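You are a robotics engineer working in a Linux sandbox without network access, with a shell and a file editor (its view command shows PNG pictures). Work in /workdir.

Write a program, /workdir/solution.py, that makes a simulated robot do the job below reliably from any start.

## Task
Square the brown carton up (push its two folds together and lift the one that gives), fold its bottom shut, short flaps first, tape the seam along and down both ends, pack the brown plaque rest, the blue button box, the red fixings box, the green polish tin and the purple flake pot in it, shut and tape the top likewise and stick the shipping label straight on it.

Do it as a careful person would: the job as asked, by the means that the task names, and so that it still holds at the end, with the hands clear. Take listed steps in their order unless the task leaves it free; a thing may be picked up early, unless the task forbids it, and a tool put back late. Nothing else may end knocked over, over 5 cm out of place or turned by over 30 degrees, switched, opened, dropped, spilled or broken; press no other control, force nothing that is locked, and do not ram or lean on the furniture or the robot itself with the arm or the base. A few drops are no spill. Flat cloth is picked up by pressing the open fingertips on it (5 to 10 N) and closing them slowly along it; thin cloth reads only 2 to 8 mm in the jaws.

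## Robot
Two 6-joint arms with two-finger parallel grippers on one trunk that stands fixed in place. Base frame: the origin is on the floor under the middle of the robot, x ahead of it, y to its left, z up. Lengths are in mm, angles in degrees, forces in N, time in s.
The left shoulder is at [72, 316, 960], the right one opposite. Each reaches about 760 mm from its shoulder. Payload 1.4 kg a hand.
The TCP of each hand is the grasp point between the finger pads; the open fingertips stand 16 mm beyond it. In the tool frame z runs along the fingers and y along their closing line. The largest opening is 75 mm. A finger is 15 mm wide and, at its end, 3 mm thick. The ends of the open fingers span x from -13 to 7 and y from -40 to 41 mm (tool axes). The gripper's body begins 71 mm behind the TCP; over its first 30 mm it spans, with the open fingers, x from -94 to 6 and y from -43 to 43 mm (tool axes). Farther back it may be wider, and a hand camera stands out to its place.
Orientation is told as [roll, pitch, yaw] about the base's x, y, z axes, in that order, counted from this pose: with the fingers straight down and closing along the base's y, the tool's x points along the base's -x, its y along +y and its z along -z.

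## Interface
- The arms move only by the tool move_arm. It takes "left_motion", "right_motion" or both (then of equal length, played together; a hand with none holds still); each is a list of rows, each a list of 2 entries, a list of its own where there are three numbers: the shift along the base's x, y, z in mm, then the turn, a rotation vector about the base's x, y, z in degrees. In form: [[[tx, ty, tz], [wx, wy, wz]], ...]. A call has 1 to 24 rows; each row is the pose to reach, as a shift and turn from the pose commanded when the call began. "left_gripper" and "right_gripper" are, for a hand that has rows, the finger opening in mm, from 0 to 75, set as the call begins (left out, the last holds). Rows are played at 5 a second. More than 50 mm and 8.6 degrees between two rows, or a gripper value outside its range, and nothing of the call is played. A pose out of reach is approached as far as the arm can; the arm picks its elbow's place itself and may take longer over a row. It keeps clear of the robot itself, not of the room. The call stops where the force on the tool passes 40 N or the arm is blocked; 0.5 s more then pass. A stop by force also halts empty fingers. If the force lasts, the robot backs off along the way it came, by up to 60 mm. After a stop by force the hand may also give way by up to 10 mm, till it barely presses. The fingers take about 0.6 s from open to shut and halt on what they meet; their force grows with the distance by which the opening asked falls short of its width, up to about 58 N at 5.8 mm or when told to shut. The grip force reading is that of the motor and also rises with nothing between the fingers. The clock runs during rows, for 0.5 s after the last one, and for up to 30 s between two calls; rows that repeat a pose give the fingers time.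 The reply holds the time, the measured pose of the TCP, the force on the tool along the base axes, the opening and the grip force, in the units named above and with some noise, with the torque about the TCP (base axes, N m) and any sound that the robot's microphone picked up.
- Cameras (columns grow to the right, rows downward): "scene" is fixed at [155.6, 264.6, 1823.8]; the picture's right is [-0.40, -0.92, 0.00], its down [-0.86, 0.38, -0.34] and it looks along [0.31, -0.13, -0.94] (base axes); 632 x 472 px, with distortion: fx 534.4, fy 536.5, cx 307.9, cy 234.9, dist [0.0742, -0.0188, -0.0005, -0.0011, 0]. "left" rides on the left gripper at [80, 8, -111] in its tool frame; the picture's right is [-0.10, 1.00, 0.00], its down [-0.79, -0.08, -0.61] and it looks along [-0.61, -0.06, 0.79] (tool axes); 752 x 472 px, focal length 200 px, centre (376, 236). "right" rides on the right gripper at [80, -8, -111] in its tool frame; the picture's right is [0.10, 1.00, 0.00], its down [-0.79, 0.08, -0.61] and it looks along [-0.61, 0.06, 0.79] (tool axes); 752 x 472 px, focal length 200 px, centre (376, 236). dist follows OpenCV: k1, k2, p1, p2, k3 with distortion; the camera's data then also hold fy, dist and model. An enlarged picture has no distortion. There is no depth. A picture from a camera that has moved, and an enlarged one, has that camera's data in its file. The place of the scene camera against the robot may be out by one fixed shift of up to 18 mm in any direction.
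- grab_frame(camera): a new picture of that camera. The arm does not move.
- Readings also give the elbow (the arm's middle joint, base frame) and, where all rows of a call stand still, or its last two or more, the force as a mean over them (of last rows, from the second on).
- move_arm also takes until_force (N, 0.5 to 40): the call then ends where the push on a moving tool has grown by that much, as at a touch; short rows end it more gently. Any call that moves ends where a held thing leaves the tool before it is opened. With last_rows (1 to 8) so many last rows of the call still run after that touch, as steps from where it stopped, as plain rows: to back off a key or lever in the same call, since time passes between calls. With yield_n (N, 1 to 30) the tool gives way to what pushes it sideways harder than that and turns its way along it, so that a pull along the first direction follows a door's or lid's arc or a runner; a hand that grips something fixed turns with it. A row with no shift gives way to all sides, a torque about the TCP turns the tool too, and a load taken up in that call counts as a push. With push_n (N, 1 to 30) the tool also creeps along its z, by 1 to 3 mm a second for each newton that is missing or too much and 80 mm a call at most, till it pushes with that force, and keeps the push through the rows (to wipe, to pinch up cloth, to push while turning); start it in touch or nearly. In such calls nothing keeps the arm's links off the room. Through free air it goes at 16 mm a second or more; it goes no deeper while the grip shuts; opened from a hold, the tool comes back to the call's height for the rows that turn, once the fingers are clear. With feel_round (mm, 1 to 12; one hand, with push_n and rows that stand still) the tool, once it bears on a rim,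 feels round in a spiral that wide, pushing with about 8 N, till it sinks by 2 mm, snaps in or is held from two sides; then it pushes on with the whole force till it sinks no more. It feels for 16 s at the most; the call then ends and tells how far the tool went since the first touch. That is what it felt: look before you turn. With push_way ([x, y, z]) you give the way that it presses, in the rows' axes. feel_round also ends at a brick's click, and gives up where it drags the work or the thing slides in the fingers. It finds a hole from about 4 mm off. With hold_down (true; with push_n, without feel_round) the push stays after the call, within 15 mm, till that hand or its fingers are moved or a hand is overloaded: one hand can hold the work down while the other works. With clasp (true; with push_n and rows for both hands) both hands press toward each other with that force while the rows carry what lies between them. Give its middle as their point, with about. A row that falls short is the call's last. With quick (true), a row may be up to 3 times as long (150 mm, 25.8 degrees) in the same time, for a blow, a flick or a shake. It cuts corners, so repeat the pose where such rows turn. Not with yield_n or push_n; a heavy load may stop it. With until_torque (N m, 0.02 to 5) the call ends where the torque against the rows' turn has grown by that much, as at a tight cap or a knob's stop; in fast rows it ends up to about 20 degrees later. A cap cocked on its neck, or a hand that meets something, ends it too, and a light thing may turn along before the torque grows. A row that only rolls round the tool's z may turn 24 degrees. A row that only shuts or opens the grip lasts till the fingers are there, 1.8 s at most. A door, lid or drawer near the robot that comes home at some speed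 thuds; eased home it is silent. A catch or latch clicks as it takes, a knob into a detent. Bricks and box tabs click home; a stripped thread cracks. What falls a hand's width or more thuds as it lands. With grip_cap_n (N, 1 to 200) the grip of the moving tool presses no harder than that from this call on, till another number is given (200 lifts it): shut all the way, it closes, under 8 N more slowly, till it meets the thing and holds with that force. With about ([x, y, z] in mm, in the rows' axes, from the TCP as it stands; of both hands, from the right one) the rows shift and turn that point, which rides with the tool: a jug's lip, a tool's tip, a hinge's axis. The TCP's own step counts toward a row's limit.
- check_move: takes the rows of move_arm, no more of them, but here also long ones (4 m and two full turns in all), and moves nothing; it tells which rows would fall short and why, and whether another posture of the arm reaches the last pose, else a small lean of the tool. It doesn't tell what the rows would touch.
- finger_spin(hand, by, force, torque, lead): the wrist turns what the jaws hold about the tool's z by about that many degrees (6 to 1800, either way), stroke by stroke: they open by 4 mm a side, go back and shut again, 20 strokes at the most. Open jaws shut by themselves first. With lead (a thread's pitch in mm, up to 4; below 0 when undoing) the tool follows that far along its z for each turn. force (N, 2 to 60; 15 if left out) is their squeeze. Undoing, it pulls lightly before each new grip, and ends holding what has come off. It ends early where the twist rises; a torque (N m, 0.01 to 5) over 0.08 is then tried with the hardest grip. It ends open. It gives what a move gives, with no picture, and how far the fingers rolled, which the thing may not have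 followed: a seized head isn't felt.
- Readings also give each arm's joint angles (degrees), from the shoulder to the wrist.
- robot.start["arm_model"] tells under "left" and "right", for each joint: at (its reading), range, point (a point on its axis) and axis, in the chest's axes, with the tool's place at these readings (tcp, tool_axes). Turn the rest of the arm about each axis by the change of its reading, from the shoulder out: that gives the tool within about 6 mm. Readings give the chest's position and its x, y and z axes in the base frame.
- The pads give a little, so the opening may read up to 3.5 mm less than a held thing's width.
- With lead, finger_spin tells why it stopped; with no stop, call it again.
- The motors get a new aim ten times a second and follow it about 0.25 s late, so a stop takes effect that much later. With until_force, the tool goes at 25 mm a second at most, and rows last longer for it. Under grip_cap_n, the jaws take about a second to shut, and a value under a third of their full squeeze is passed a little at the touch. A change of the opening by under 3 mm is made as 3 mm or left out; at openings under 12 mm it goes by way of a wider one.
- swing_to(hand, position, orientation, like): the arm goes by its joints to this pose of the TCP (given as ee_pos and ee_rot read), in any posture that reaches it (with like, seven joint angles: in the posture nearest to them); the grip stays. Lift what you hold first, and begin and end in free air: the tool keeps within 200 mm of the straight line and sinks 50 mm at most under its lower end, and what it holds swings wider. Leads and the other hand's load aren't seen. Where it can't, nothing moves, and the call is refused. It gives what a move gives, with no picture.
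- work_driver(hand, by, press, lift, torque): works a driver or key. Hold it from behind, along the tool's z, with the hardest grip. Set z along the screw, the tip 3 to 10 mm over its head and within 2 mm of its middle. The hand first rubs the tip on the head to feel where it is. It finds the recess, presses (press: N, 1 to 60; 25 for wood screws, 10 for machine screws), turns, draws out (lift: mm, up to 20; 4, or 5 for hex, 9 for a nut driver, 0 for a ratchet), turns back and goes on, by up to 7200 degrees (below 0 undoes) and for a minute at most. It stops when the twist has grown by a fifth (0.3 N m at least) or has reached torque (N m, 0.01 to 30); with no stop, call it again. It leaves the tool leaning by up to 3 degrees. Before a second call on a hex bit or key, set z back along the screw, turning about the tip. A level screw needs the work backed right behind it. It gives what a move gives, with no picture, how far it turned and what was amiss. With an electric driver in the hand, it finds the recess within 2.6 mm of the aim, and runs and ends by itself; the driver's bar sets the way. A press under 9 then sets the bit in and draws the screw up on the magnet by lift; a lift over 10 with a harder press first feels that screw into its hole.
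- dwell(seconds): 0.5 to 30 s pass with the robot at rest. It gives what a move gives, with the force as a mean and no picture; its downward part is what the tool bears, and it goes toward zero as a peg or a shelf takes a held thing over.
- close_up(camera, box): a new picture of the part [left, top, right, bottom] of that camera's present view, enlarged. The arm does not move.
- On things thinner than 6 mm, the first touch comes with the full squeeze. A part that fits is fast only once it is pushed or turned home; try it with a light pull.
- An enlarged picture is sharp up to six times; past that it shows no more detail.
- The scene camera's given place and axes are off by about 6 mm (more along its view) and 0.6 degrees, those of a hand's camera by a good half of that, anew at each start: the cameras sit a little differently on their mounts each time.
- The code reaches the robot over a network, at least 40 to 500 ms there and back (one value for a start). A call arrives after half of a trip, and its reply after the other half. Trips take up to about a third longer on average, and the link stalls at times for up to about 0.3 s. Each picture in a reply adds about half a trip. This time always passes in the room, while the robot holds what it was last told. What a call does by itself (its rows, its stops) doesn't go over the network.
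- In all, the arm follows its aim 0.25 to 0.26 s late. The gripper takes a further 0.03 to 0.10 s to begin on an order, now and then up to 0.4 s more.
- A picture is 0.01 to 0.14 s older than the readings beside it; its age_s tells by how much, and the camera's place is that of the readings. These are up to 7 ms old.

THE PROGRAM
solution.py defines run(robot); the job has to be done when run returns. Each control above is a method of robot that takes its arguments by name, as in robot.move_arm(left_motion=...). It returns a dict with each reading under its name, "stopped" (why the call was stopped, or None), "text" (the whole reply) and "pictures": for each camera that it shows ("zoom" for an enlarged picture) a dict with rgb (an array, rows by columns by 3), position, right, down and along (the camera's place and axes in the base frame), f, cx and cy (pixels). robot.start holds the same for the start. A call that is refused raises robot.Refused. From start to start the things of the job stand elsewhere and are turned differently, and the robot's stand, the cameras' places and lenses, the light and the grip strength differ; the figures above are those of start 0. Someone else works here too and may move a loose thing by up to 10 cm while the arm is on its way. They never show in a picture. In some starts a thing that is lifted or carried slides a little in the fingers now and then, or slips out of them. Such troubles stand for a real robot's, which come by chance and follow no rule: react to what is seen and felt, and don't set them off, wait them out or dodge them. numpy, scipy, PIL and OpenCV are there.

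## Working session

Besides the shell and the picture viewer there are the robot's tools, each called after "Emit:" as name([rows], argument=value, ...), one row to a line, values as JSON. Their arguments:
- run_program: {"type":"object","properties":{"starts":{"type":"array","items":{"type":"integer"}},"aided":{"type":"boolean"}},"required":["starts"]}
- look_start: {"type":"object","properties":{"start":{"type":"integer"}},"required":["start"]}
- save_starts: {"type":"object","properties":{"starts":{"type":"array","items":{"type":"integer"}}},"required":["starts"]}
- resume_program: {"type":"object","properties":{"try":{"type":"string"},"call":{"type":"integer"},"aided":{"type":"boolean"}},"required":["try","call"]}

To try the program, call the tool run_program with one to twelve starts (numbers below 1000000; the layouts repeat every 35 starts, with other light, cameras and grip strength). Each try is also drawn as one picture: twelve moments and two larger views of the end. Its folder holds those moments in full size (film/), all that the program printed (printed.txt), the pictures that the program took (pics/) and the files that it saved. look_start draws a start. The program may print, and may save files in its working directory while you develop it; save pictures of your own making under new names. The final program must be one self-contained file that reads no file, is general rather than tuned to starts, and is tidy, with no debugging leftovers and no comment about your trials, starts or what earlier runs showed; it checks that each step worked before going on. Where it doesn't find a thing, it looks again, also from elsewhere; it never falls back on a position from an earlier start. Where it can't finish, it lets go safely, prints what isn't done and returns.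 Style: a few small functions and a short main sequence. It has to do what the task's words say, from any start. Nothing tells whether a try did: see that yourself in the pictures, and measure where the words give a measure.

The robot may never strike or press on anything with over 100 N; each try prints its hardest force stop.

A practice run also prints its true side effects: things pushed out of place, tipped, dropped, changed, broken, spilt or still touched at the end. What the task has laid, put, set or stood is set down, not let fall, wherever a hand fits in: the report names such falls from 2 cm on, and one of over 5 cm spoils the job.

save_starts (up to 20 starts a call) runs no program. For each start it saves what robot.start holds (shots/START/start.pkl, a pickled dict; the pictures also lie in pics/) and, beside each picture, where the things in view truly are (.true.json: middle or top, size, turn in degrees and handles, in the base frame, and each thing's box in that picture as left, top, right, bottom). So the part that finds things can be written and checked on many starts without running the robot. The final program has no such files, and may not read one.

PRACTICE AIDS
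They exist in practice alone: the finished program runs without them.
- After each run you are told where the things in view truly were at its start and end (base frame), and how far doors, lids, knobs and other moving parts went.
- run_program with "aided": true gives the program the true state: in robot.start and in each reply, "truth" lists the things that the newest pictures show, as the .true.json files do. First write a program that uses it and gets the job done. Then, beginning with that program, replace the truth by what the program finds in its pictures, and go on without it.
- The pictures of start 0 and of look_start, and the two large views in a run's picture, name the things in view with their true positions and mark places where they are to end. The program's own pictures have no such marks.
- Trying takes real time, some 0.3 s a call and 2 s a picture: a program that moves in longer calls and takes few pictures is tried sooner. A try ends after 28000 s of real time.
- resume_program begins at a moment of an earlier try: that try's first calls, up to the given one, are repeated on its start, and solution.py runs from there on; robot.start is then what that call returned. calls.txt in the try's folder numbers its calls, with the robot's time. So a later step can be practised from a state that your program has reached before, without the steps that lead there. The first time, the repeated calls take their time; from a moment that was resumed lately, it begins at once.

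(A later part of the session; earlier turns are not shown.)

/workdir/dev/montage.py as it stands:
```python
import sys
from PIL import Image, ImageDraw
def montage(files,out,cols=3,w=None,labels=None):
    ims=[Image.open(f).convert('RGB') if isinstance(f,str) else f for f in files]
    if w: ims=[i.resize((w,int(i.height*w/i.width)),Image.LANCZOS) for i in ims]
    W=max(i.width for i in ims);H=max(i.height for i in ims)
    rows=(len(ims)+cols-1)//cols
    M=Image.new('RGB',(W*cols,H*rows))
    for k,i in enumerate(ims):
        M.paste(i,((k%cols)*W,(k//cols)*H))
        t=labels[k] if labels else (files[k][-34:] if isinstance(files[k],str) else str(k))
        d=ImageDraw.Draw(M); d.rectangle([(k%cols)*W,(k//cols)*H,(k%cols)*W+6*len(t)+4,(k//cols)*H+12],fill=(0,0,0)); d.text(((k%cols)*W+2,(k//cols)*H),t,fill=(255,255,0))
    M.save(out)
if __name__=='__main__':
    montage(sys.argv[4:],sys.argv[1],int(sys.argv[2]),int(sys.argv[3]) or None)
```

```bash
cd /workdir; cat dev/src/1_core*
```

```text
"""Erects, tapes, packs and labels a carton with two light arms.

Units are mm, degrees and N. Places are in the base frame, with heights counted from the table top.
"""
from collections import namedtuple
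from contextlib import contextmanager, suppress
from functools import cached_property

import cv2
import numpy as np
from scipy.optimize import least_squares
from scipy.sparse import coo_matrix
from scipy.sparse.csgraph import connected_components
from scipy.spatial.transform import Rotation

X, Y, Z = np.eye(3)
ZERO = np.zeros(3)
SIDE = {"left": 1, "right": -1}
CAMERAS = ("scene", *SIDE)
DOWN = np.diag([-1.0, 1.0, -1.0])
TIP, TIP_EDGE = 16 * Z, 16 * Z + 7 * X
MOST_ROWS = 24


class Failed(Exception):
    """A step did not work."""


class Stopped(Failed):
    """An arm ran into something."""


# ---------------------------------------------------------------- geometry

def vec(*values):
    return np.array(values, float)


def unit(v):
    return v / np.linalg.norm(v, axis=-1, keepdims=True)


def cos(angle):
    return np.cos(np.radians(angle))


def sin(angle):
    return np.sin(np.radians(angle))


def turn(rotation_vector):
    return Rotation.from_rotvec(rotation_vector, degrees=True).as_matrix()


def turn_of(matrix):
    return Rotation.from_matrix(matrix).as_rotvec(degrees=True)


def wrap(angle, period=360):
    return (angle + period / 2) % period - period / 2


class Place(namedtuple("Place", "x y yaw")):
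    """Where a thing stands on the table."""

    @property
    def axes(self):
        return turn(self.yaw * Z)

    def at(self, x=0, y=0, z=0):
        return vec(self.x, self.y, 0) + self.axes @ vec(x, y, z)

    def local(self, points):
        return (points - self.at()) @ self.axes

    def outer(self, points):
        return points @ self.axes.T + self.at()

    def moved(self, x=0, y=0, yaw=0):
        return Place(*self.at(x, y)[:2], self.yaw + yaw)

    def aim(self, point, axes, force=ZERO, at=TIP):
        return Aim(self.at(*point), self.axes @ axes, self.axes @ force, at)

    def near(self, other, distance, angle=180):
        return np.linalg.norm(self.at() - other.at()) <= distance and abs(wrap(self.yaw - other.yaw)) <= angle

    def covers(self, other, length, width):
        """Whether the other place lies in a rectangle round this one."""
        x, y, _ = self.local(other.at())
        return abs(x) < length / 2 and abs(y) < width / 2


# ---------------------------------------------------------------- arm model

WRIST_TO_TCP = vec(44, 0, 166.3)
SHOULDER, UPPER_ARM, FOREARM, WRIST, ELBOW_BEND = 20, 264, 252.25, 74, 13.765
JOINT_LOW, JOINT_HIGH = vec(-146, -86, 25, -86, 5, -116), vec(171, 116, 173, 86, 175, 116)
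JOINT_ROOM = vec(2, 2, 19, 3, 4, 3), vec(2, 2, 2, 3, 4, 3)
JOINT_STIFFNESS = vec(110, 110, 110, 17, 17, 14) * np.radians(1000)


class Aim(namedtuple("Aim", "point axes force at", defaults=(ZERO, TIP))):
    """The tool's point `at` is to be at `point` and to push there with `force`."""

    def shifted(self, shift):
        return self._replace(point=self.point + shift)


Load = namedtuple("Load", "home width weight middle", defaults=(0, ZERO))


def pointing(yaw=0, tilt=0, lean=0):
    """Tool axes: the fingers tilt from straight down toward `yaw`, and lean to the left of that."""
    return turn(yaw * Z) @ turn(lean * X) @ turn(-tilt * Y) @ DOWN


def chain(hand, q):
    """TCP, tool axes, and a point and the direction of each joint's axis."""
    s = SIDE[hand]
    out = vec(cos(q[0]), -s * sin(q[0]), 0)
    across = vec(-out[1], out[0], 0)
    pitch = q[1] + q[2] + q[3]
    links = [vec(60, 300 * s, 960), SHOULDER * out]
    for length, angle in ((UPPER_ARM, q[1]), (FOREARM, q[1] + q[2] - ELBOW_BEND), (WRIST, pitch), (0, 0)):
        links.append(length * (out * sin(angle) + Z * cos(angle)))
    points = np.cumsum(links, axis=0)
    normal, ahead = out * cos(pitch) - Z * sin(pitch), out * sin(pitch) + Z * cos(pitch)
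    z = ahead * sin(q[4]) - s * across * cos(q[4])
    y = across * sin(q[4]) + s * ahead * cos(q[4])
    c, r = cos(q[5]), -s * sin(q[5])
    tool = np.column_stack([c * normal + r * y, c * y - r * normal, z])
    directions = np.array([-s * Z, across, across, across, -s * normal, -s * z])
    return points[-1] + tool @ WRIST_TO_TCP, tool, points, directions


def forward(hand, q):
    return chain(hand, q)[:2]


def inverse(hand, tcp, tool):
    """The joint angles, elbow up, that give this pose."""
    s = SIDE[hand]
    wrist = tcp - tool @ WRIST_TO_TCP - vec(60, 300 * s, 960)
    azimuth = np.degrees(np.arctan2(wrist[1], wrist[0]))
    pitch, lean, roll = Rotation.from_matrix(turn(-azimuth * Z) @ tool).as_euler("YXZ", degrees=True)
    pitch = wrap(pitch - 150) + 150
    out, up = np.hypot(*wrist[:2]) - SHOULDER - WRIST * sin(pitch), wrist[2] - WRIST * cos(pitch)
    elbow = (out ** 2 + up ** 2 - UPPER_ARM ** 2 - FOREARM ** 2) / (2 * UPPER_ARM * FOREARM)
    elbow = np.degrees(np.arccos(np.clip(elbow, -1, 1)))
    lift = np.degrees(np.arctan2(out, up) - np.arctan2(FOREARM * sin(elbow), UPPER_ARM + FOREARM * cos(elbow)))
    elbow += ELBOW_BEND
    return vec(-s * azimuth, lift, elbow, pitch - lift - elbow, 90 - s * lean, -s * roll)


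def torques(hand, q, force, at):
    tcp, tool, points, directions = chain(hand, q)
    return (np.cross(tcp + tool @ at - points, force) * directions).sum(1)


def sag(hand, q):
    """Play and bending of the joints under the hand's weight."""
    lever = torques(hand, q, -Z, vec(-44, 0, -130))
    return vec(0, 0, 0, .2, .3, 0) * np.tanh(lever / 15) + vec(0, .3, .2, 0, 0, 0) * lever / 300


# ---------------------------------------------------------------- cameras

class View:
    """A picture with its camera's data."""
    joints, opening = None, 0

    def __init__(self, camera, picture):
        self.camera, self.rgb = camera, np.asarray(picture["rgb"], np.uint8)
        self.focal = vec(picture["f"], picture.get("fy", picture["f"]))
        self.centre = vec(picture["cx"], picture["cy"]) - .5
        self.lens = vec(*picture.get("dist", [0] * 5))
        self.size = vec(*self.rgb.shape[1::-1])
        self.eye = vec(*picture["position"])
        self.axes = Rotation.from_matrix(np.column_stack([picture[k] for k in ("right", "down", "along")])).as_matrix()

    def pixels(self, points):
        d = (points - self.eye) @ self.axes
        depth = np.maximum(d[..., 2], 1e-3)
        x, y = d[..., 0] / depth, d[..., 1] / depth
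        if self.lens.any():
            k1, k2, p1, p2, k3 = self.lens
            r = np.minimum(x * x + y * y, 1.5)
            gain = 1 + r * (k1 + r * (k2 + r * k3))
            x, y = x * gain + 2 * p1 * x * y + p2 * (r + 2 * x * x), y * gain + 2 * p2 * x * y + p1 * (r + 2 * y * y)
        return np.clip(np.stack([x, y], -1) * self.focal + self.centre, -1e4, 1e4).astype(np.float32)

    @cached_property
    def edges(self):
        """Direction (as a doubled angle) and local distinctness of edges."""
        tones = blurred(np.sqrt(np.float32(self.rgb)), 1)
        down, right = np.gradient(tones - .6 * tones.mean(2, keepdims=True), axis=(0, 1))
        energy = (right ** 2 + down ** 2).sum(2)
        field = np.dstack([(right ** 2 - down ** 2).sum(2), 2 * (right * down).sum(2)])
        return field / (blurred(energy, 3) + 4 * np.median(energy) + 1e-4)[..., None]

    def blank(self, points):
        """Greys out the part of the picture that a thing with these corners takes up."""
        self.rgb = cv2.fillConvexPoly(self.rgb.copy(), cv2.convexHull(np.int32(self.pixels(points))), (128, 128, 128))

    def shows(self, pixels):
        """Which pixels lie in the picture and are not hidden by the camera's own hand."""
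        u, v = pixels[..., 0], pixels[..., 1]
        shown = (u >= 1) & (v >= 1) & (u <= self.size[0] - 2) & (v <= self.size[1] - 2)
        if self.camera in SIDE:
            x, y = abs(u - self.centre[0]) / self.focal[0] - self.opening / 290, (v - self.centre[1]) / self.focal[1]
            shown &= (y < -.15) | (x > .17 + .7 * y) | (x < -.02) & (y < .33)
        return shown


def blurred(image, sigma):
    return cv2.GaussianBlur(image, (0, 0), max(sigma, .7))


def sample(image, pixels):
    return cv2.remap(image, pixels, None, cv2.INTER_LINEAR, borderMode=cv2.BORDER_REPLICATE)


# ---------------------------------------------------------------- the robot, with its errors taken out

class Rig:
    """Moves the hands to true aims: it allows for joint offsets and sag, and pushes by the joints' stiffness."""

    def __init__(self, robot):
        self.robot, self.reply, self.heard = robot, robot.start, ""
        self.table = 740 * Z
        self.errors = {"left": np.zeros(12), "right": np.zeros(12), "scene": np.zeros(6)}
        self.load = {}
        self.wide = {camera: View(camera, picture) for camera, picture in robot.start["pictures"].items()}
        self.mount = {}
        for hand in SIDE:
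            tcp, tool = self.read_pose(hand)
            self.mount[hand] = tool.T @ (self.wide[hand].eye - tcp), tool.T @ self.wide[hand].axes
        self.joints, self.sent, self.aim, self.adrift = {}, {}, {}, set()
        self.take_over()

    def call(self, control, **arguments):
        try:
            reply = getattr(self.robot, control)(**arguments)
        except self.robot.Refused as refusal:
            raise Stopped(f"{control} was refused: {refusal}")
        if "left_ee_pos" in reply:
            self.reply = reply
        self.heard += " ".join(line for line in reply.get("text", "").split("\n") if "heard" in line)
        return reply

    def listen(self):
        """The sounds since this was last asked."""
        heard, self.heard = self.heard, ""
        return heard

    def read_pose(self, hand):
        tool = Rotation.from_euler("xyz", self.reply[hand + "_ee_rot"], degrees=True).as_matrix() @ DOWN
        return vec(*self.reply[hand + "_ee_pos"]), tool

    def read_joints(self, hand):
        return np.delete(self.reply[hand + "_joint angles"], 2)

    def width(self, hand):
        return self.reply[hand + "_width"]

    def holds(self, hand):
        return hand in self.load and abs(self.width(hand) - self.load[hand].width) < 7

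    def true_pose(self, hand, q):
        tcp, tool = forward(hand, q + self.errors[hand][:6] + sag(hand, q))
        return tcp - self.table, tool

    def where(self, hand, at=TIP):
        tcp, tool = self.true_pose(hand, self.read_joints(hand))
        return tcp + tool @ at

    def lag(self, hand):
        return self.aim[hand].point - self.where(hand, self.aim[hand].at)

    def span(self):
        return np.linalg.norm(self.where("left") - self.where("right"))

    def posture(self, hand, q):
        tcp, tool = self.true_pose(hand, q)
        return Aim(tcp + tool @ TIP, tool)

    def take_over(self):
        """Goes on from where the arms are."""
        for hand in SIDE:
            self.joints[hand], self.sent[hand] = self.read_joints(hand), self.read_pose(hand)
            self.aim[hand] = self.posture(hand, self.joints[hand])
            self.adrift.add(hand)

    def room(self, hand, aim):
        """How far the joints stay from their limits at this aim."""
        q = inverse(hand, aim.point + self.table - aim.axes @ aim.at, aim.axes) - self.errors[hand][:6]
        return min((q - JOINT_LOW - JOINT_ROOM[0]).min(), (JOINT_HIGH - JOINT_ROOM[1] - q).min())

    def solve(self, hand, aim):
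        """The joint command for an aim. Out of reach, the tool leans and the point is kept."""
        point, offset = aim.point + self.table, self.errors[hand][:6]
        low, high = JOINT_LOW + JOINT_ROOM[0] + offset, JOINT_HIGH - JOINT_ROOM[1] + offset

        def miss(q):
            tcp, tool = forward(hand, q)
            return np.r_[tcp + tool @ aim.at - point, .3 * turn_of(tool @ aim.axes.T)]

        q = inverse(hand, point - aim.axes @ aim.at, aim.axes)
        if (q < low).any() or (q > high).any():
            q = least_squares(miss, np.clip(q, low + 1, high - 1), bounds=(low, high), ftol=1e-4).x
        torque = torques(hand, q, aim.force, aim.at)
        if self.holds(hand):
            torque += torques(hand, q, self.load[hand].weight * Z, self.load[hand].middle)
        return np.clip(q - offset - sag(hand, q) + torque / JOINT_STIFFNESS, JOINT_LOW, JOINT_HIGH)

    def play(self, paths, grip=None, rest=0, **options):
        """Runs through lists of joint commands, of one length for both hands."""
        rows = {hand: [] for hand in paths}
        for goals in zip(*paths.values()):
            count = 1
            while True:
                leg = {hand: [forward(hand, q) for q in np.linspace(self.joints[hand], goal, count + 1)]
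                       for hand, goal in zip(paths, goals)}
                longest = max(stride(a, b, 44, 8) for poses in leg.values() for a, b in zip(poses, poses[1:]))
                if longest <= 1:
                    break
                count = int(np.ceil(count * longest))
            for hand, goal in zip(paths, goals):
                rows[hand] += leg[hand][1:]
                self.joints[hand] = goal
        rows = {hand: poses + poses[-1:] * rest for hand, poses in rows.items()}
        for first in range(0, max(map(len, rows.values())), MOST_ROWS):
            arguments = dict(options)
            for hand in rows:
                (tcp, tool), part = self.sent[hand], rows[hand][first:first + MOST_ROWS]
                arguments[hand + "_motion"] = [[(p - tcp).tolist(), turn_of(r @ tool.T).tolist()] for p, r in part]
                if grip is not None and first == 0:
                    arguments[hand + "_gripper"] = float(grip)
                self.sent[hand] = part[-1]
            self.check(self.call("move_arm", **arguments))

    def check(self, reply):
        if reply["stopped"] or "out of reach" in reply["text"] and not self.adrift:
            self.take_over()
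            raise Stopped(reply["stopped"] or "a pose is out of reach")

    def move(self, left=(), right=(), step=40, **options):
        """Moves along straight lines through each hand's aims, by at most `step` a row."""
        ways = {hand: way for hand, way in zip(SIDE, (left, right)) if way}
        paths = {hand: [] for hand in ways}
        for i in range(max(map(len, ways.values()))):
            legs = {}
            for hand, way in ways.items():
                old, new = self.aim[hand], way[min(i, len(way) - 1)]
                legs[hand] = old.shifted(old.axes @ (new.at - old.at)), new
                self.aim[hand] = new
            count = max(1, int(np.ceil(max(stride(*leg, step, 7) for leg in legs.values()))))
            for hand, leg in legs.items():
                paths[hand] += [self.solve(hand, between(*leg, (k + 1) / count)) for k in range(count)]
        self.play(paths, **options)

    def both(self, aim, stages, **options):
        """Moves both hands through aim(hand, *stage)."""
        self.move(*([aim(hand, *stage) for stage in stages] for hand in SIDE), **options)

    def swing(self, grip=None, rest=0, **aims):
        """Goes through free air by the joints."""
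        self.aim.update(aims)
        self.play({hand: [self.solve(hand, aim)] for hand, aim in aims.items()}, grip, rest)
        for hand in sorted(self.adrift.intersection(aims)):
            self.settle(hand)

    def grip(self, hand, opening, force=200):
        self.load.pop(hand, None)
        self.move(**{hand: [self.aim[hand]]}, grip=min(opening, 75), grip_cap_n=force, rest=4)

    def take(self, hand, load, force=200):
        """Shuts the fingers and tells whether they hold the load."""
        self.grip(hand, 0, force)
        self.load[hand] = load
        return self.holds(hand)

    def put_back(self, hand):
        """Sets down what the hand holds, along an arc that lays it level if its heavy end has sunk."""
        if self.holds(hand):
            home, width, _, middle = self.load[hand]
            arc = (200, .7), (110, .55), (60, .2), (25, .05), (2, 0)
            way = [home.shifted(up * Z + share * home.axes @ middle) for up, share in arc]
            self.swing(**{hand: way[0]})
            self.move(**{hand: way[1:]}, step=12)
            del self.load[hand]
            self.move(**{hand: [home]}, rest=1)
            self.grip(hand, width + 33)
            self.move(**{hand: [home.shifted(170 * Z)]})

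    def wait(self, seconds):
        self.call("dwell", seconds=seconds)

    def shifted(self, hand, *shifts):
        return [self.aim[hand].shifted(shift)._replace(force=ZERO) for shift in shifts]

    def settle(self, hand):
        """After a stop, makes the commanded pose known again by an absolute move on the spot."""
        self.adrift.remove(hand)
        tcp, tool = self.sent[hand] = forward(hand, self.joints[hand])
        angles = Rotation.from_matrix(tool @ DOWN).as_euler("xyz", degrees=True)
        self.check(self.call("swing_to", hand=hand, position=tcp.tolist(), orientation=angles.tolist(),
                             like=np.insert(self.joints[hand], 2, 0).tolist()))

    @contextmanager
    def backing_off(self):
        """Where an arm is stopped, both hands draw back, so that the step can be tried again."""
        try:
            yield
        except Stopped as stop:
            print(f"Backing off: {stop}")
            self.draw_back()

    def draw_back(self):
        for hand in reversed(SIDE):
            self.aim[hand] = self.posture(hand, self.read_joints(hand))
            back = -50 * self.aim[hand].axes[:, 2]
            up = max(200 - self.aim[hand].point[2], 100 if self.holds(hand) else 55)
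            self.move(**{hand: self.shifted(hand, back, back + up * Z)})

    def camera_pose(self, camera, q, errors):
        if camera == "scene":
            return self.wide[camera].eye + errors[:3] - self.table, turn(errors[3:]) @ self.wide[camera].axes
        tcp, tool = forward(camera, q + errors[:6] + sag(camera, q))
        eye, frame = self.mount[camera]
        return tcp + tool @ (eye + errors[6:9]) - self.table, tool @ turn(errors[9:]) @ frame

    def look(self, camera, points=None):
        """A new picture, enlarged to the part that holds these points."""
        q = self.read_joints(camera) if camera in SIDE else None
        eye, frame = self.camera_pose(camera, q, self.errors[camera])
        if points is None:
            view = View(camera, self.call("grab_frame", camera=camera)["pictures"][camera])
        else:
            wide, d = self.wide[camera], (points - eye) @ frame
            pixels = np.clip(d[:, :2] / np.maximum(d[:, 2:], 1) * wide.focal + wide.centre, 0, wide.size)
            half = wide.size * np.clip((np.ptp(pixels, axis=0) / wide.size).max(), 1 / 6, .98) / 2
            middle = np.clip((pixels.min(0) + pixels.max(0)) / 2, half, wide.size - half)
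            box = np.r_[middle - half, middle + half].astype(int).tolist()
            view = View(camera, self.call("close_up", camera=camera, box=box)["pictures"]["zoom"])
        view.eye, view.axes, view.joints, view.opening = eye, frame, q, self.reply.get(camera + "_width", 0)
        return view


def stride(a, b, distance, angle):
    """How many steps of this distance and angle lie between two poses."""
    return max(np.linalg.norm(b[0] - a[0]) / distance, np.linalg.norm(turn_of(b[1] @ a[1].T)) / angle)


def between(a, b, share):
    return Aim(a.point + share * (b.point - a.point), turn(share * turn_of(b.axes @ a.axes.T)) @ a.axes,
               a.force + share * (b.force - a.force), b.at)
```

```bash
cd /workdir; cat dev/sp.py; ls runs/100_start174/pics/*.png | xargs -n1 basename | tr '\n' ' '; echo; grep -n "run_tape\|NOTE" runs/094_start139/log.txt | head -60
```

```text
import sys,glob
from PIL import Image
from montage import montage
run,cols,w,a,b=sys.argv[1],*map(int,sys.argv[2:6])
F=[f for f in sorted(glob.glob(f'/workdir/runs/{run}/pics/*.png')) if a<=int(f.split('/')[-1][:3])<=b]
montage([Image.open(f).convert('RGB') for f in F],'/workdir/view/m1.png',cols,w,[f.split('/')[-1][:3] for f in F])
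000_left.png 000_right.png 000_scene.png 005_left.png 006_right.png 008_left.png 009_right.png 012_left.png 013_right.png 015_left.png 016_right.png 019_left.png 020_right.png 022_left.png 023_right.png 027_left.png 028_right.png 030_left.png 031_right.png 034_left.png 035_right.png 037_left.png 038_right.png 041_left.png 042_right.png 043_scene.png 044_zoom.png 045_zoom.png 046_zoom.png 049_zoom.png 050_zoom.png 051_zoom.png 059_zoom.png 060_zoom.png 061_zoom.png 072_zoom.png 073_zoom.png 074_zoom.png 086_zoom.png 087_zoom.png 088_zoom.png 100_zoom.png 101_zoom.png 102_zoom.png 114_zoom.png 115_zoom.png 116_zoom.png 124_zoom.png 125_zoom.png 126_zoom.png 132_zoom.png 133_zoom.png 134_zoom.png 140_zoom.png 141_zoom.png 142_zoom.png 148_zoom.png 149_zoom.png 150_zoom.png 160_zoom.png 161_zoom.png 164_zoom.png 166_zoom.png 168_zoom.png 171_right.png 173_right.png 175_right.png 203_zoom.png 204_zoom.png 205_zoom.png 214_zoom.png 215_zoom.png 218_zoom.png 220_zoom.png 223_right.png 225_right.png 227_right.png 248_zoom.png 249_zoom.png 250_zoom.png 259_zoom.png 260_zoom.png 262_zoom.png 264_zoom.png 267_right.png 269_right.png 271_right.png 292_zoom.png 293_zoom.png 294_zoom.png 303_zoom.png 304_zoom.png 306_zoom.png 308_zoom.png 311_right.png 313_right.png 315_right.png 336_zoom.png 337_zoom.png 338_zoom.png 339_zoom.png 344_zoom.png 345_zoom.png 346_zoom.png 351_zoom.png 352_zoom.png 353_zoom.png 364_zoom.png 365_zoom.png 366_zoom.png 377_zoom.png 378_zoom.png 379_zoom.png 384_zoom.png 385_zoom.png 386_zoom.png 391_zoom.png 392_zoom.png 393_zoom.png 396_zoom.png 398_zoom.png 408_zoom.png 410_zoom.png 411_zoom.png 412_zoom.png 414_zoom.png 416_zoom.png 427_zoom.png 429_zoom.png 430_zoom.png 431_zoom.png 433_zoom.png 435_zoom.png 446_zoom.png 448_zoom.png 449_zoom.png 450_zoom.png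 452_zoom.png 454_zoom.png 464_zoom.png 466_zoom.png 467_zoom.png 468_zoom.png 471_zoom.png 476_zoom.png 478_zoom.png 489_zoom.png 491_zoom.png 492_zoom.png 494_zoom.png 499_zoom.png 500_zoom.png 501_zoom.png 506_zoom.png 507_zoom.png 508_zoom.png 515_zoom.png 516_zoom.png 517_zoom.png 522_zoom.png 523_zoom.png 524_zoom.png 529_zoom.png 530_zoom.png 531_zoom.png 541_zoom.png 542_zoom.png 544_zoom.png 546_zoom.png 549_right.png 551_right.png 553_right.png 573_zoom.png 574_zoom.png 575_zoom.png 576_zoom.png 579_zoom.png 586_zoom.png 587_zoom.png 588_zoom.png 602_zoom.png 603_zoom.png 604_zoom.png 
98:    . 136 t313 run_tape:1217 r [589 -15 234] e[-6  0  4] F[-7  1 -6] w22
99:    . 137 t315 run_tape:1218 l [435 -58 185] e[ 1 -3 -7] F[ 2  2 16] w0 r [591 -19 136] e[-1 -4  4] F[-3  0 -4] w22
100:  NOTE 138 ['heard: rip, rip']
101:    . 138 t320 run_tape:1220 l [441 -53 187] e[ 6  2 -5] F[-6 -2 14] w0 r [571 -20 183] e[-5 -2 -7] F[11  1 -2] w22
102:  NOTE 139 ['heard: rip, rip']
103:    . 139 t324 run_tape:1222 l [435 -58 185] e[ 0 -3 -7] F[ 1  2 15] w0 r [511 -32 208] e[18  5  6] F[3 0 6] w22
104:    . 140 t326 run_tape:1223 l [420   1 186] e[-4 -1 -6] F[ 0  3 17] w0
105:  NOTE 141 ['heard: rip, rip, rip']
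106:    . 141 t332 run_tape:1225 l [420  -1 186] e[-4 -3 -6] F[ 0  2 16] w0 r [301 -81 198] e[-7  0 22] F[ 2 -2 -3] w22
107:    . 142 t333 run_tape:1225 l [420  -1 186] e[-4 -3 -6] F[ 0  2 17] w0 r [300 -82 172] e[-7 -1 -4] F[ 1 -1 -2] w22
108:  NOTE 143 ['heard: snap, rip']
109:    . 143 t335 run_tape:1226 l [416  -7 184] e[-8 -9 -8] F[10  6 18] w0 r [310 -83 164] e[-2 -3  4] F[-8 -3 -2] w22
110:  NOTE 144 ['heard: snap']
111:    . 144 t338 run_tape:1228 l [418  -6 184] e[-5 -8 -8] F[ 8  3 17] w0 r [315 -63 160] e[ 2 17 30] F[-14  -3   3] w22
112:    . 145 t340 run_tape:1229 l [422  -1 187] e[-1 -2 -5] F[-1  0 14] w0 r [290 -85 219] e[-1  0 -1] F[ 0  1 -6] w22
113:    . 146 t343 run_tape:1230 r [ 582 -230  236] e[-3 -2  1] F[-3  1 -5] w22
114:    . 147 t344 run_tape:1231 l [428 102 269] e[ 4  0 -3] F[ 2  0 -1] w0
146:    . 177 t407 run_tape:1217 r [596 -18 237] e[-5 -1  7] F[-5  0 -6] w22
147:    . 178 t409 run_tape:1218 l [437 -60 185] e[-3 -3 -7] F[-2  3 15] w0 r [598 -19 140] e[ 0 -2  8] F[-6  1 -5] w22
148:  NOTE 179 ['heard: rip, rip']
149:    . 179 t414 run_tape:1220 l [444 -54 186] e[ 4  3 -6] F[-4 -2 13] w0 r [577 -20 185] e[-4  0 -5] F[ 4  2 -7] w22
150:  NOTE 180 ['heard: rip, rip']
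151:    . 180 t418 run_tape:1222 l [439 -59 185] e[-1 -2 -7] F[ 1  3 15] w0 r [515 -38 202] e[17  1  0] F[4 1 6] w22
152:    . 181 t420 run_tape:1223 l [424  -3 186] e[-5 -3 -6] F[ 0  3 17] w0
153:  NOTE 182 ['heard: rip, rip, rip']
154:    . 182 t426 run_tape:1225 l [424  -5 187] e[-5 -5 -5] F[ 0  3 17] w0 r [305 -85 196] e[-8 -2 20] F[ 2 -1 -3] w22
155:    . 183 t427 run_tape:1225 l [424  -5 187] e[-5 -5 -5] F[ 0  4 16] w0 r [307 -84 171] e[-7 -1 -5] F[ 0  0 -2] w22
156:  NOTE 184 ['heard: rip']
157:    . 184 t429 run_tape:1226 l [420 -11 183] e[ -9 -11  -9] F[10  6 18] w0 r [321 -85 166] e[ 3 -2  6] F[-7 -2 -2] w22
158:  NOTE 185 ['heard: rip, snap']
159:    . 185 t432 run_tape:1228 l [421 -11 183] e[ -8 -10  -9] F[ 7  3 16] w0 r [321 -72 153] e[ 3 10 23] F[-12   1  -1] w22
160:    . 186 t434 run_tape:1229 l [425  -3 186] e[-4 -3 -6] F[-1 -1 15] w0 r [297 -89 219] e[ 0 -2 -1] F[ 0  0 -6] w22
161:    . 187 t436 run_tape:1230 r [ 588 -235  235] e[-3 -4  0] F[-3  1 -5] w22
162:    . 188 t438 run_tape:1231 l [435  97 268] e[ 6 -2 -4] F[ 0 -1 -2] w0
264:  NOTE 293 ['stopped in row 6 (left hand): the held thing left the tool; the commanded pose is now the measured one']
382:    . 409 t910 run_tape:1217 r [602 -17 156] e[ 2 -1  9] F[-6  0 -5] w22
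383:    . 410 t912 run_tape:1218 l [440 -57 101] e[ 0  3 -8] F[ 3  6 14] w0 r [596 -18  58] e[ 0 -1  9] F[-2  0 -3] w22
384:  NOTE 411 ['heard: rip, snap, rip, rip']
385:    . 411 t917 run_tape:1220 l [445 -54 103] e[ 5  6 -6] F[-7  1 14] w0 r [576 -21 100] e[-4  0 -7] F[10  2 -5] w22
386:  NOTE 412 ['heard: rip, rip']
387:    . 412 t921 run_tape:1222 l [439 -58 100] e[-1  2 -9] F[ 0  8 19] w0 r [511 -38 119] e[14  2  0] F[ 3 -1  5] w22
388:    . 413 t923 run_tape:1223 l [422  -3 102] e[-5  1 -7] F[-2  7 20] w0
389:  NOTE 414 ['heard: rip, rip, rip']
390:    . 414 t929 run_tape:1225 l [422  -3 103] e[-5  0 -6] F[ 0  6 18] w0 r [307 -87 114] e[-5 -2 21] F[-1 -2 -3] w22
391:    . 415 t930 run_tape:1225 l [422  -3 102] e[-5  0 -7] F[ 0  7 18] w0 r [305 -89  85] e[-8 -4 -8] F[ 0 -1 -2] w22
392:  NOTE 416 ['heard: rip']
393:    . 416 t932 run_tape:1226 l [410 -11 100] e[-18  -8  -9] F[ 7  4 18] w0 r [322 -85  84] e[ 5 -2  7] F[-9 -2 -2] w22
394:  NOTE 417 ['heard: rip, snap, rip, snap']
395:    . 417 t935 run_tape:1228 l [410 -11 100] e[-17  -8  -9] F[ 6  2 16] w0 r [324 -70  72] e[ 7 13 25] F[-13  -2   1] w23
396:    . 418 t937 run_tape:1229 l [416  -6 103] e[-11  -3  -6] F[ 0 -5 10] w0 r [295 -90 136] e[-1 -2 -1] F[-2  0 -5] w22
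397:    . 419 t940 run_tape:1230 r [ 588 -235  155] e[-5 -5  3] F[-3  1 -4] w22
398:    . 420 t941 run_tape:1231 l [435  96 187] e[ 7  0 -2] F[ 0 -1 -2] w0
```

```bash
cd /workdir; cat R; ./R 094 2>&1 | head -50
```

```text
#!/usr/bin/env python3
"""./R runprefix: roller error (x,y,z) and force x after each run_tape call"""
import sys,glob,re
for d in sorted(glob.glob('/workdir/runs/'+sys.argv[1]+'*')):
    row=[]
    for l in list(open(d+'/log.txt'))+['==']:
        m=re.search(r'run_tape.* r \[.*?\] e\[(.*?)\] F\[(.*?)\]',l)
        if m: e=m[1].split(); row.append('%3s,%3s,%3s'%tuple(e))
        elif l.startswith('==') and row: print(d.split('start')[1].rjust(3),'|'.join(row[1:9])); row=[]
109   1, -2,  8| -3,  2, -1| 14,  3, -1| -4, -2, 21| -5, -1, -5|  3, -4,  6|  4,  8, 19|  0, -1,  1
109  -4,  0,  8| -2,  2, -4| 10,  3, -1| -4, -4, 18| -4, -5, -9|  6, -3,  2|  8, 11, 22|  2, -1,  0
112  -3, -2,  7|  2,  3,  0| 11,  2, -3| -5, -2, 21| -6, -3, -5|  5, -3,  6| 10,  4, 16|  1,  1,  3
112  -3, -2,  9|  0,  1, -6| 10,  2, -3| -3, -1, 22| -4, -5, -8|  4, -4,  1| 10,  7, 20|  3,  0,  2
115  -1, -2,  8|  2,  3, -3| 11,  4, -1| -5, -1, 21| -5, -1, -6|  8, -3,  8|  7,  1, 14|  0, -1, -1
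115  -1, -2,  5| -1,  3, -5| 10,  5,  3| -2,  0, 20| -3, -4,-10|  5, -4, -4| 14,  8, 19|  1,  0,  1
116  -1, -2,  7|  3,  2, -2| 16,  5, -1| -2, -5, 18| -2, -5, -5|  7, -6,  5|  7,  4, 15|  2, -3, -2
116  -4, -3,  4|  0,  3, -5|  9,  2, -2| -1, -4, 23| -5, -4, -9|  6, -3,  0| 11,  5, 16|  7,  0,  3
119   3, -3,  8|  5, -1, -6| 12,  1, -1| -5, -2, 21| -7, -2, -4|  8, -6,  8| 12,  6, 19|  3, -1,  3
119   0, -2,  2|  3,  1, -6|  7,  3, -1| -6, -2, 18|  2, -6, -5| 10, -6,  2| 10, 11, 20|  2, -1,  2
124   0, -3,  4|  5,  2,  0|  7,  2, -4| -5, -1, 20| -5, -2, -4|  9, -6,  8|  9,  0, 12|  1,  0,  1
124  -1, -2,  3|  5,  2, -3|  5,  3, -4|  0, -6, 17|  0, -7, -8|  7, -5, -2| 10,  4, 14|  3, -2, -1
131  -4, -1,  3| -2,  2,  2| 11,  4, -2|  0, -6, 20| -1, -6, -6|  3, -6,  2|  2,  6, 16|  1, -1, -1
131  -6, -1,  1| -3,  2, -8|  8,  2, -3| -3, -2, 20|  0, -7, -9|  7, -5,  1| 11,  7, 18|  3, -2,  2
132  -2, -1,  9|  3,  3, -4| 14,  3, -1| -6, -2, 20| -6, -2, -7|  7, -5,  5|  8,  5, 16|  1,  0,  0
132  -4, -1,  7|  1,  2, -6| 11,  2, -2| -1, -4, 18| -2, -4, -7|  8, -2,  5| 11,  7, 18|  4, -2, -1
137  -3, -4,  9| -2,  1, -4| 15,  1,  1| -4, -2, 21| -1, -4, -4|  6, -6,  5|  7,  7, 20|  0, -2,  1
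137  -2, -2,  4| -1,  1, -7| 10,  4, -1|  0, -4, 20| -1, -5, -7|  8, -5,  2| 12, 12, 25|  2, -2, -1
138   1, -1,  8| -1,  1, -5| 11,  3, -2| -7, -2, 20| -7, -1, -6|  5, -5,  6|  6,  5, 18| -3,  0,  0
138  -3, -2,  8|  0,  1, -6|  9,  2, -2| -4, -2, 19|  0, -7, -8|  9, -4,  4| 12,  8, 20|  3, -1,  1
139  -1, -4,  4| -5, -2, -7| 18,  5,  6| -7,  0, 22| -7, -1, -4| -2, -3,  4|  2, 17, 30| -1,  0, -1
139   0, -2,  8| -4,  0, -5| 17,  1,  0| -8, -2, 20| -7, -1, -5|  3, -2,  6|  3, 10, 23|  0, -2, -1
139   0, -1,  9| -4,  0, -7| 14,  2,  0| -5, -2, 21| -8, -4, -8|  5, -2,  7|  7, 13, 25| -1, -2, -1
140  -3, -2,  9|  1,  2, -3| 15,  4, -1| -4, -3, 21| -4, -3, -6|  4, -3,  6|  3,  7, 17|  3, -1,  0
140   0, -2, 10|  0,  1, -6| 13,  3,  0| -6, -4, 18| -2, -6, -9|  5, -5,  0|  7,  9, 19|  3, -1,  0
```

```bash
cd /workdir; for d in runs/0{79,86,87,90,91,92,94,96,99}_*; do awk '/^== .*prise/{p=1} p&&/^SEE/{print; p=0}' $d/log.txt | sed "s|^|$(basename $d) |"; done | cut -c1-150 | awk '{print}' > /tmp/pr.txt; wc -l /tmp/pr.txt; head -20 /tmp/pr.txt
```

```text
0 /tmp/pr.txtawk: fatal: cannot open file `runs/090_start71/log.txt' for reading: No such file or directory
awk: fatal: cannot open file `runs/090_start72/log.txt' for reading: No such file or directory
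awk: fatal: cannot open file `runs/090_start73/log.txt' for reading: No such file or directory
awk: fatal: cannot open file `runs/090_start74/log.txt' for reading: No such file or directory
awk: fatal: cannot open file `runs/090_start75/log.txt' for reading: No such file or directory
awk: fatal: cannot open file `runs/090_start76/log.txt' for reading: No such file or directory
awk: fatal: cannot open file `runs/090_start77/log.txt' for reading: No such file or directory
awk: fatal: cannot open file `runs/090_start78/log.txt' for reading: No such file or directory
awk: fatal: cannot open file `runs/090_start79/log.txt' for reading: No such file or directory
awk: fatal: cannot open file `runs/090_start80/log.txt' for reading: No such file or directory
awk: fatal: cannot open file `runs/090_start81/log.txt' for reading: No such file or directory
awk: fatal: cannot open file `runs/090_start82/log.txt' for reading: No such file or directory
awk: fatal: cannot open file `runs/092_start100/log.txt' for reading: No such file or directory
awk: fatal: cannot open file `runs/092_start101/log.txt' for reading: No such file or directory
awk: fatal: cannot open file `runs/092_start102/log.txt' for reading: No such file or directory
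awk: fatal: cannot open file `runs/092_start103/log.txt' for reading: No such file or directory
awk: fatal: cannot open file `runs/092_start104/log.txt' for reading: No such file or directory
awk: fatal: cannot open file `runs/092_start105/log.txt' for reading: No such file or directory
awk: fatal: cannot open file `runs/092_start94/log.txt' for reading: No such file or directory
awk: fatal: cannot open file `runs/092_start95/log.txt' for reading: No such file or directory
awk: fatal: cannot open file `runs/092_start96/log.txt' for reading: No such file or directory
awk: fatal: cannot open file `runs/092_start97/log.txt' for reading: No such file or directory
awk: fatal: cannot open file `runs/092_start98/log.txt' for reading: No such file or directory
awk: fatal: cannot open file `runs/092_start99/log.txt' for reading: No such file or directory
awk: fatal: cannot open file `runs/096_start141/log.txt' for reading: No such file or directory
awk: fatal: cannot open file `runs/096_start142/log.txt' for reading: No such file or directory
awk: fatal: cannot open file `runs/096_start143/log.txt' for reading: No such file or directory
awk: fatal: cannot open file `runs/096_start145/log.txt' for reading: No such file or directory
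awk: fatal: cannot open file `runs/096_start146/log.txt' for reading: No such file or directory
awk: fatal: cannot open file `runs/096_start148/log.txt' for reading: No such file or directory
awk: fatal: cannot open file `runs/096_start149/log.txt' for reading: No such file or directory
awk: fatal: cannot open file `runs/096_start152/log.txt' for reading: No such file or directory
awk: fatal: cannot open file `runs/096_start153/log.txt' for reading: No such file or directory
awk: fatal: cannot open file `runs/096_start155/log.txt' for reading: No such file or directory
awk: fatal: cannot open file `runs/096_start156/log.txt' for reading: No such file or directory
awk: fatal: cannot open file `runs/096_start157/log.txt' for reading: No such file or directory
```

```bash
cd /workdir; sed -n 1,45p runs/094_start139/log.txt | cut -c1-190
```

```text
    . 1 t3 survey:586 l [481 379 201] e[-2  0  0] F[-2 -1  0] w0 r [ 482 -380  200] e[-1  0 -1] F[ 0 -1  0] w0
    . 6 t10 survey:586 l [390 383 185] e[-1 -1 -2] F[1 0 1] w0 r [ 389 -383  186] e[-2  2 -1] F[ 2 -1  1] w0
    . 9 t12 survey:586 l [406 202 161] e[-1  0 -2] F[-4  1 -1] w0 r [ 407 -205  167] e[ 0 -2  4] F[-2  0 -1] w0
    . 12 t15 survey:586 l [417 230 193] e[-3 -1 -2] F[0 0 1] w0 r [ 418 -231  193] e[-1  0 -1] F[0 0 2] w0
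    . 15 t18 survey:586 l [434 233 270] e[-1  2 -1] F[ 1 -2  1] w0 r [ 434 -231  269] e[-1  0 -2] F[2 2 0] w0
    . 18 t21 survey:586 l [413 160 507] e[-1 -1  7] F[0 0 1] w0 r [ 416 -162  504] e[ 2 -1  4] F[-1 -2 -3] w0
    . 21 t27 survey:586 l [418 186 265] e[3 3 1] F[0 0 1] w0 r [ 417 -184  262] e[ 2 -1 -1] F[0 0 1] w0
    . 22 t27 survey:586 l [418 185 265] e[3 2 1] F[ 1 -1  1] w0 r [ 417 -184  262] e[ 2 -1 -2] F[0 0 0] w0
    . 25 t30 survey:586 l [482 190 167] e[-1 -2  1] F[-3  2  0] w0 r [ 481 -192  166] e[-3  0  0] F[-4 -2 -1] w0
    . 28 t34 survey:586 l [412 102 204] e[-2  1 -3] F[-1  0 -1] w0 r [ 412 -104  202] e[-1 -3 -5] F[3 0 0] w0
    . 31 t36 survey:586 l [480 134 227] e[ 1  1 -5] F[ 2  0 -1] w0 r [ 476 -132  229] e[-2  1 -4] F[ 3  0 -1] w0
    . 34 t41 stand_back:599 l [332 266 371] e[ 2 -4  1] F[ 0  0 -2] w0 r [ 331 -267  371] e[1 3 1] F[ 1  0 -1] w0
== 40 t41 real 263 square_up
    . 41 t73 stand_back:599 l [331 288 371] e[1 1 1] F[2 0 0] w0 r [ 326 -249  370] e[-4  4  0] F[ 1 -1  1] w0
SEE 44 t73 carton 2 [494.2  99.   -4.9] off [ 0.6 -2.3  0.5] s0.80 cpu2
    . 45 t79 drag_flat:907 l [493 144  29] e[-5  0  4] F[0 0 1] w0 r [ 475 -115   26] e[-1  1  1] F[-1  0  1] w0
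    . 46 t80 drag_flat:908 l [495 145  12] e[-3  1  7] F[-4  1 11] w0 r [ 473 -115   13] e[-2  0  8] F[ 1  0 15] w0
    . 47 t84 drag_flat:911 l [382 150  20] e[ 6 -1  1] F[-3  1  0] w0 r [ 381 -109   20] e[4 0 1] F[-2 -1  2] w0
    . 48 t86 drag_flat:912 l [383 150 133] e[ 6 -2 -4] F[ 0  0 -1] w0 r [ 382 -108  132] e[ 5  1 -5] F[ 1  1 -1] w0
    . 49 t89 stand_back:599 l [331 288 369] e[ 1  1 -1] F[ 0  0 -2] w0 r [ 333 -255  369] e[ 3 -2 -1] F[2 1 2] w0
SEE 52 t89 carton 2 [392.9 108.9  -3.4] off [12.9  2.9 -3.4] s0.87 cpu2
    . 53 t94 drag_flat:907 l [390 156  26] e[-6  2  1] F[0 0 2] w0 r [ 377 -108   27] e[-3 -2  2] F[-1  0  1] w0
    . 54 t96 drag_flat:908 l [392 154  12] e[-3  0  7] F[ 0  2 15] w0 r [ 377 -107   16] e[-3 -1 11] F[ 1 -2 24] w0
    . 55 t98 drag_flat:911 l [379 151  20] e[3 0 1] F[-2  0  0] w0 r [ 380 -110   24] e[3 0 1] F[-4 -2  1] w0
    . 56 t99 drag_flat:912 l [384 150 134] e[ 7 -1 -2] F[ 0  0 -1] w0 r [ 385 -108  135] e[ 8  3 -6] F[ 0  1 -1] w0
    . 57 t103 stand_back:599 l [333 289 368] e[ 3  2 -2] F[ 0  0 -1] w0 r [ 332 -253  372] e[2 0 2] F[1 0 2] w0
SEE 60 t103 carton 2 [385.1 100.9  -1. ] off [ 5.1 -5.1 -1. ] s0.89 cpu2
    . 61 t108 prise:932 l [383 232  33] e[-4 -1  2] F[0 0 0] w0 r [ 376 -204   35] e[-4  1  5] F[ 0 -1  2] w0
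    . 62 t110 prise:933 l [385 232   2] e[-3 -1  9] F[ 0  8 20] w0 r [ 376 -206    3] e[-4 -1 11] F[ 0  1 24] w0
    . 63 t112 prise:937 l [384 223   4] e[-3  0  2] F[ 2 18 11] w0 r [ 381 -189    7] e[1 5 1] F[ -1 -10   0] w0
    . 64 t114 prise:937 l [378 215   4] e[-9 -8  2] F[ 3 31 14] w0 r [ 381 -188   24] e[1 5 5] F[  1 -26  -1] w0
    . 65 t117 prise:940 l [384 221   6] e[-3  0 -3] F[-1  2 -3] w0 r [381 -65 152] e[-1  0 -1] F[-3 -4  2] w0
    . 66 t120 prise:941 l [394 238 109] e[ 7  1 -3] F[ 1  1 -1] w0 r [ 386 -202  145] e[ 5  2 -5] F[ 1  0 -1] w0
    . 67 t123 stand_back:599 l [331 289 368] e[ 1  2 -2] F[ 0 -1 -1] w0 r [ 333 -255  368] e[ 3 -2 -2] F[ 0  0 -1] w0
SEE 70 t123 carton 18 [389.  102.5  -1.2] off [ 4.   1.7 -0.3] s0.54 cpu7
    . 71 t132 overbend:952 r [ 332 -255  368] e[ 2 -2 -2] F[ 0  0 -2] w40
    . 72 t136 overbend:953 l [387 224   4] e[-4  0  3] F[0 4 6] w0 r [ 379 -143   58] e[-5 -6 -1] F[-1 -6  3] w40
    . 73 t139 overbend:956 l [413 151  27] e[-2 -1 -3] F[-2  0 -1] w0 r [410 -11 160] e[-5 10 -6] F[-1  0  7] w40
    . 74 t142 overbend:958 l [418 321 159] e[ 3 -1 -1] F[ 0  0 -1] w0 r [411  -7 149] e[ -4   0 -12] F[-3 -1  4] w40
    . 75 t144 overbend:959 r [412  37 128] e[-3 -5  1] F[ 0 -7 18] w40
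    . 76 t150 overbend:960
    . 77 t153 overbend:962 r [ 420 -160  218] e[ 5  0 -4] F[ 0  0 -2] w40
    . 78 t156 stand_back:599 l [331 287 370] e[1 0 0] F[1 2 1] w0 r [ 332 -254  370] e[ 2 -1  0] F[2 0 2] w40
SEE 81 t156 carton 90 [406.1   1.3  -3.4] off [ -8.9 -15.7  -3.4] s0.71 cpu14
== 81 t156 real 467 stand_bottom_up
```

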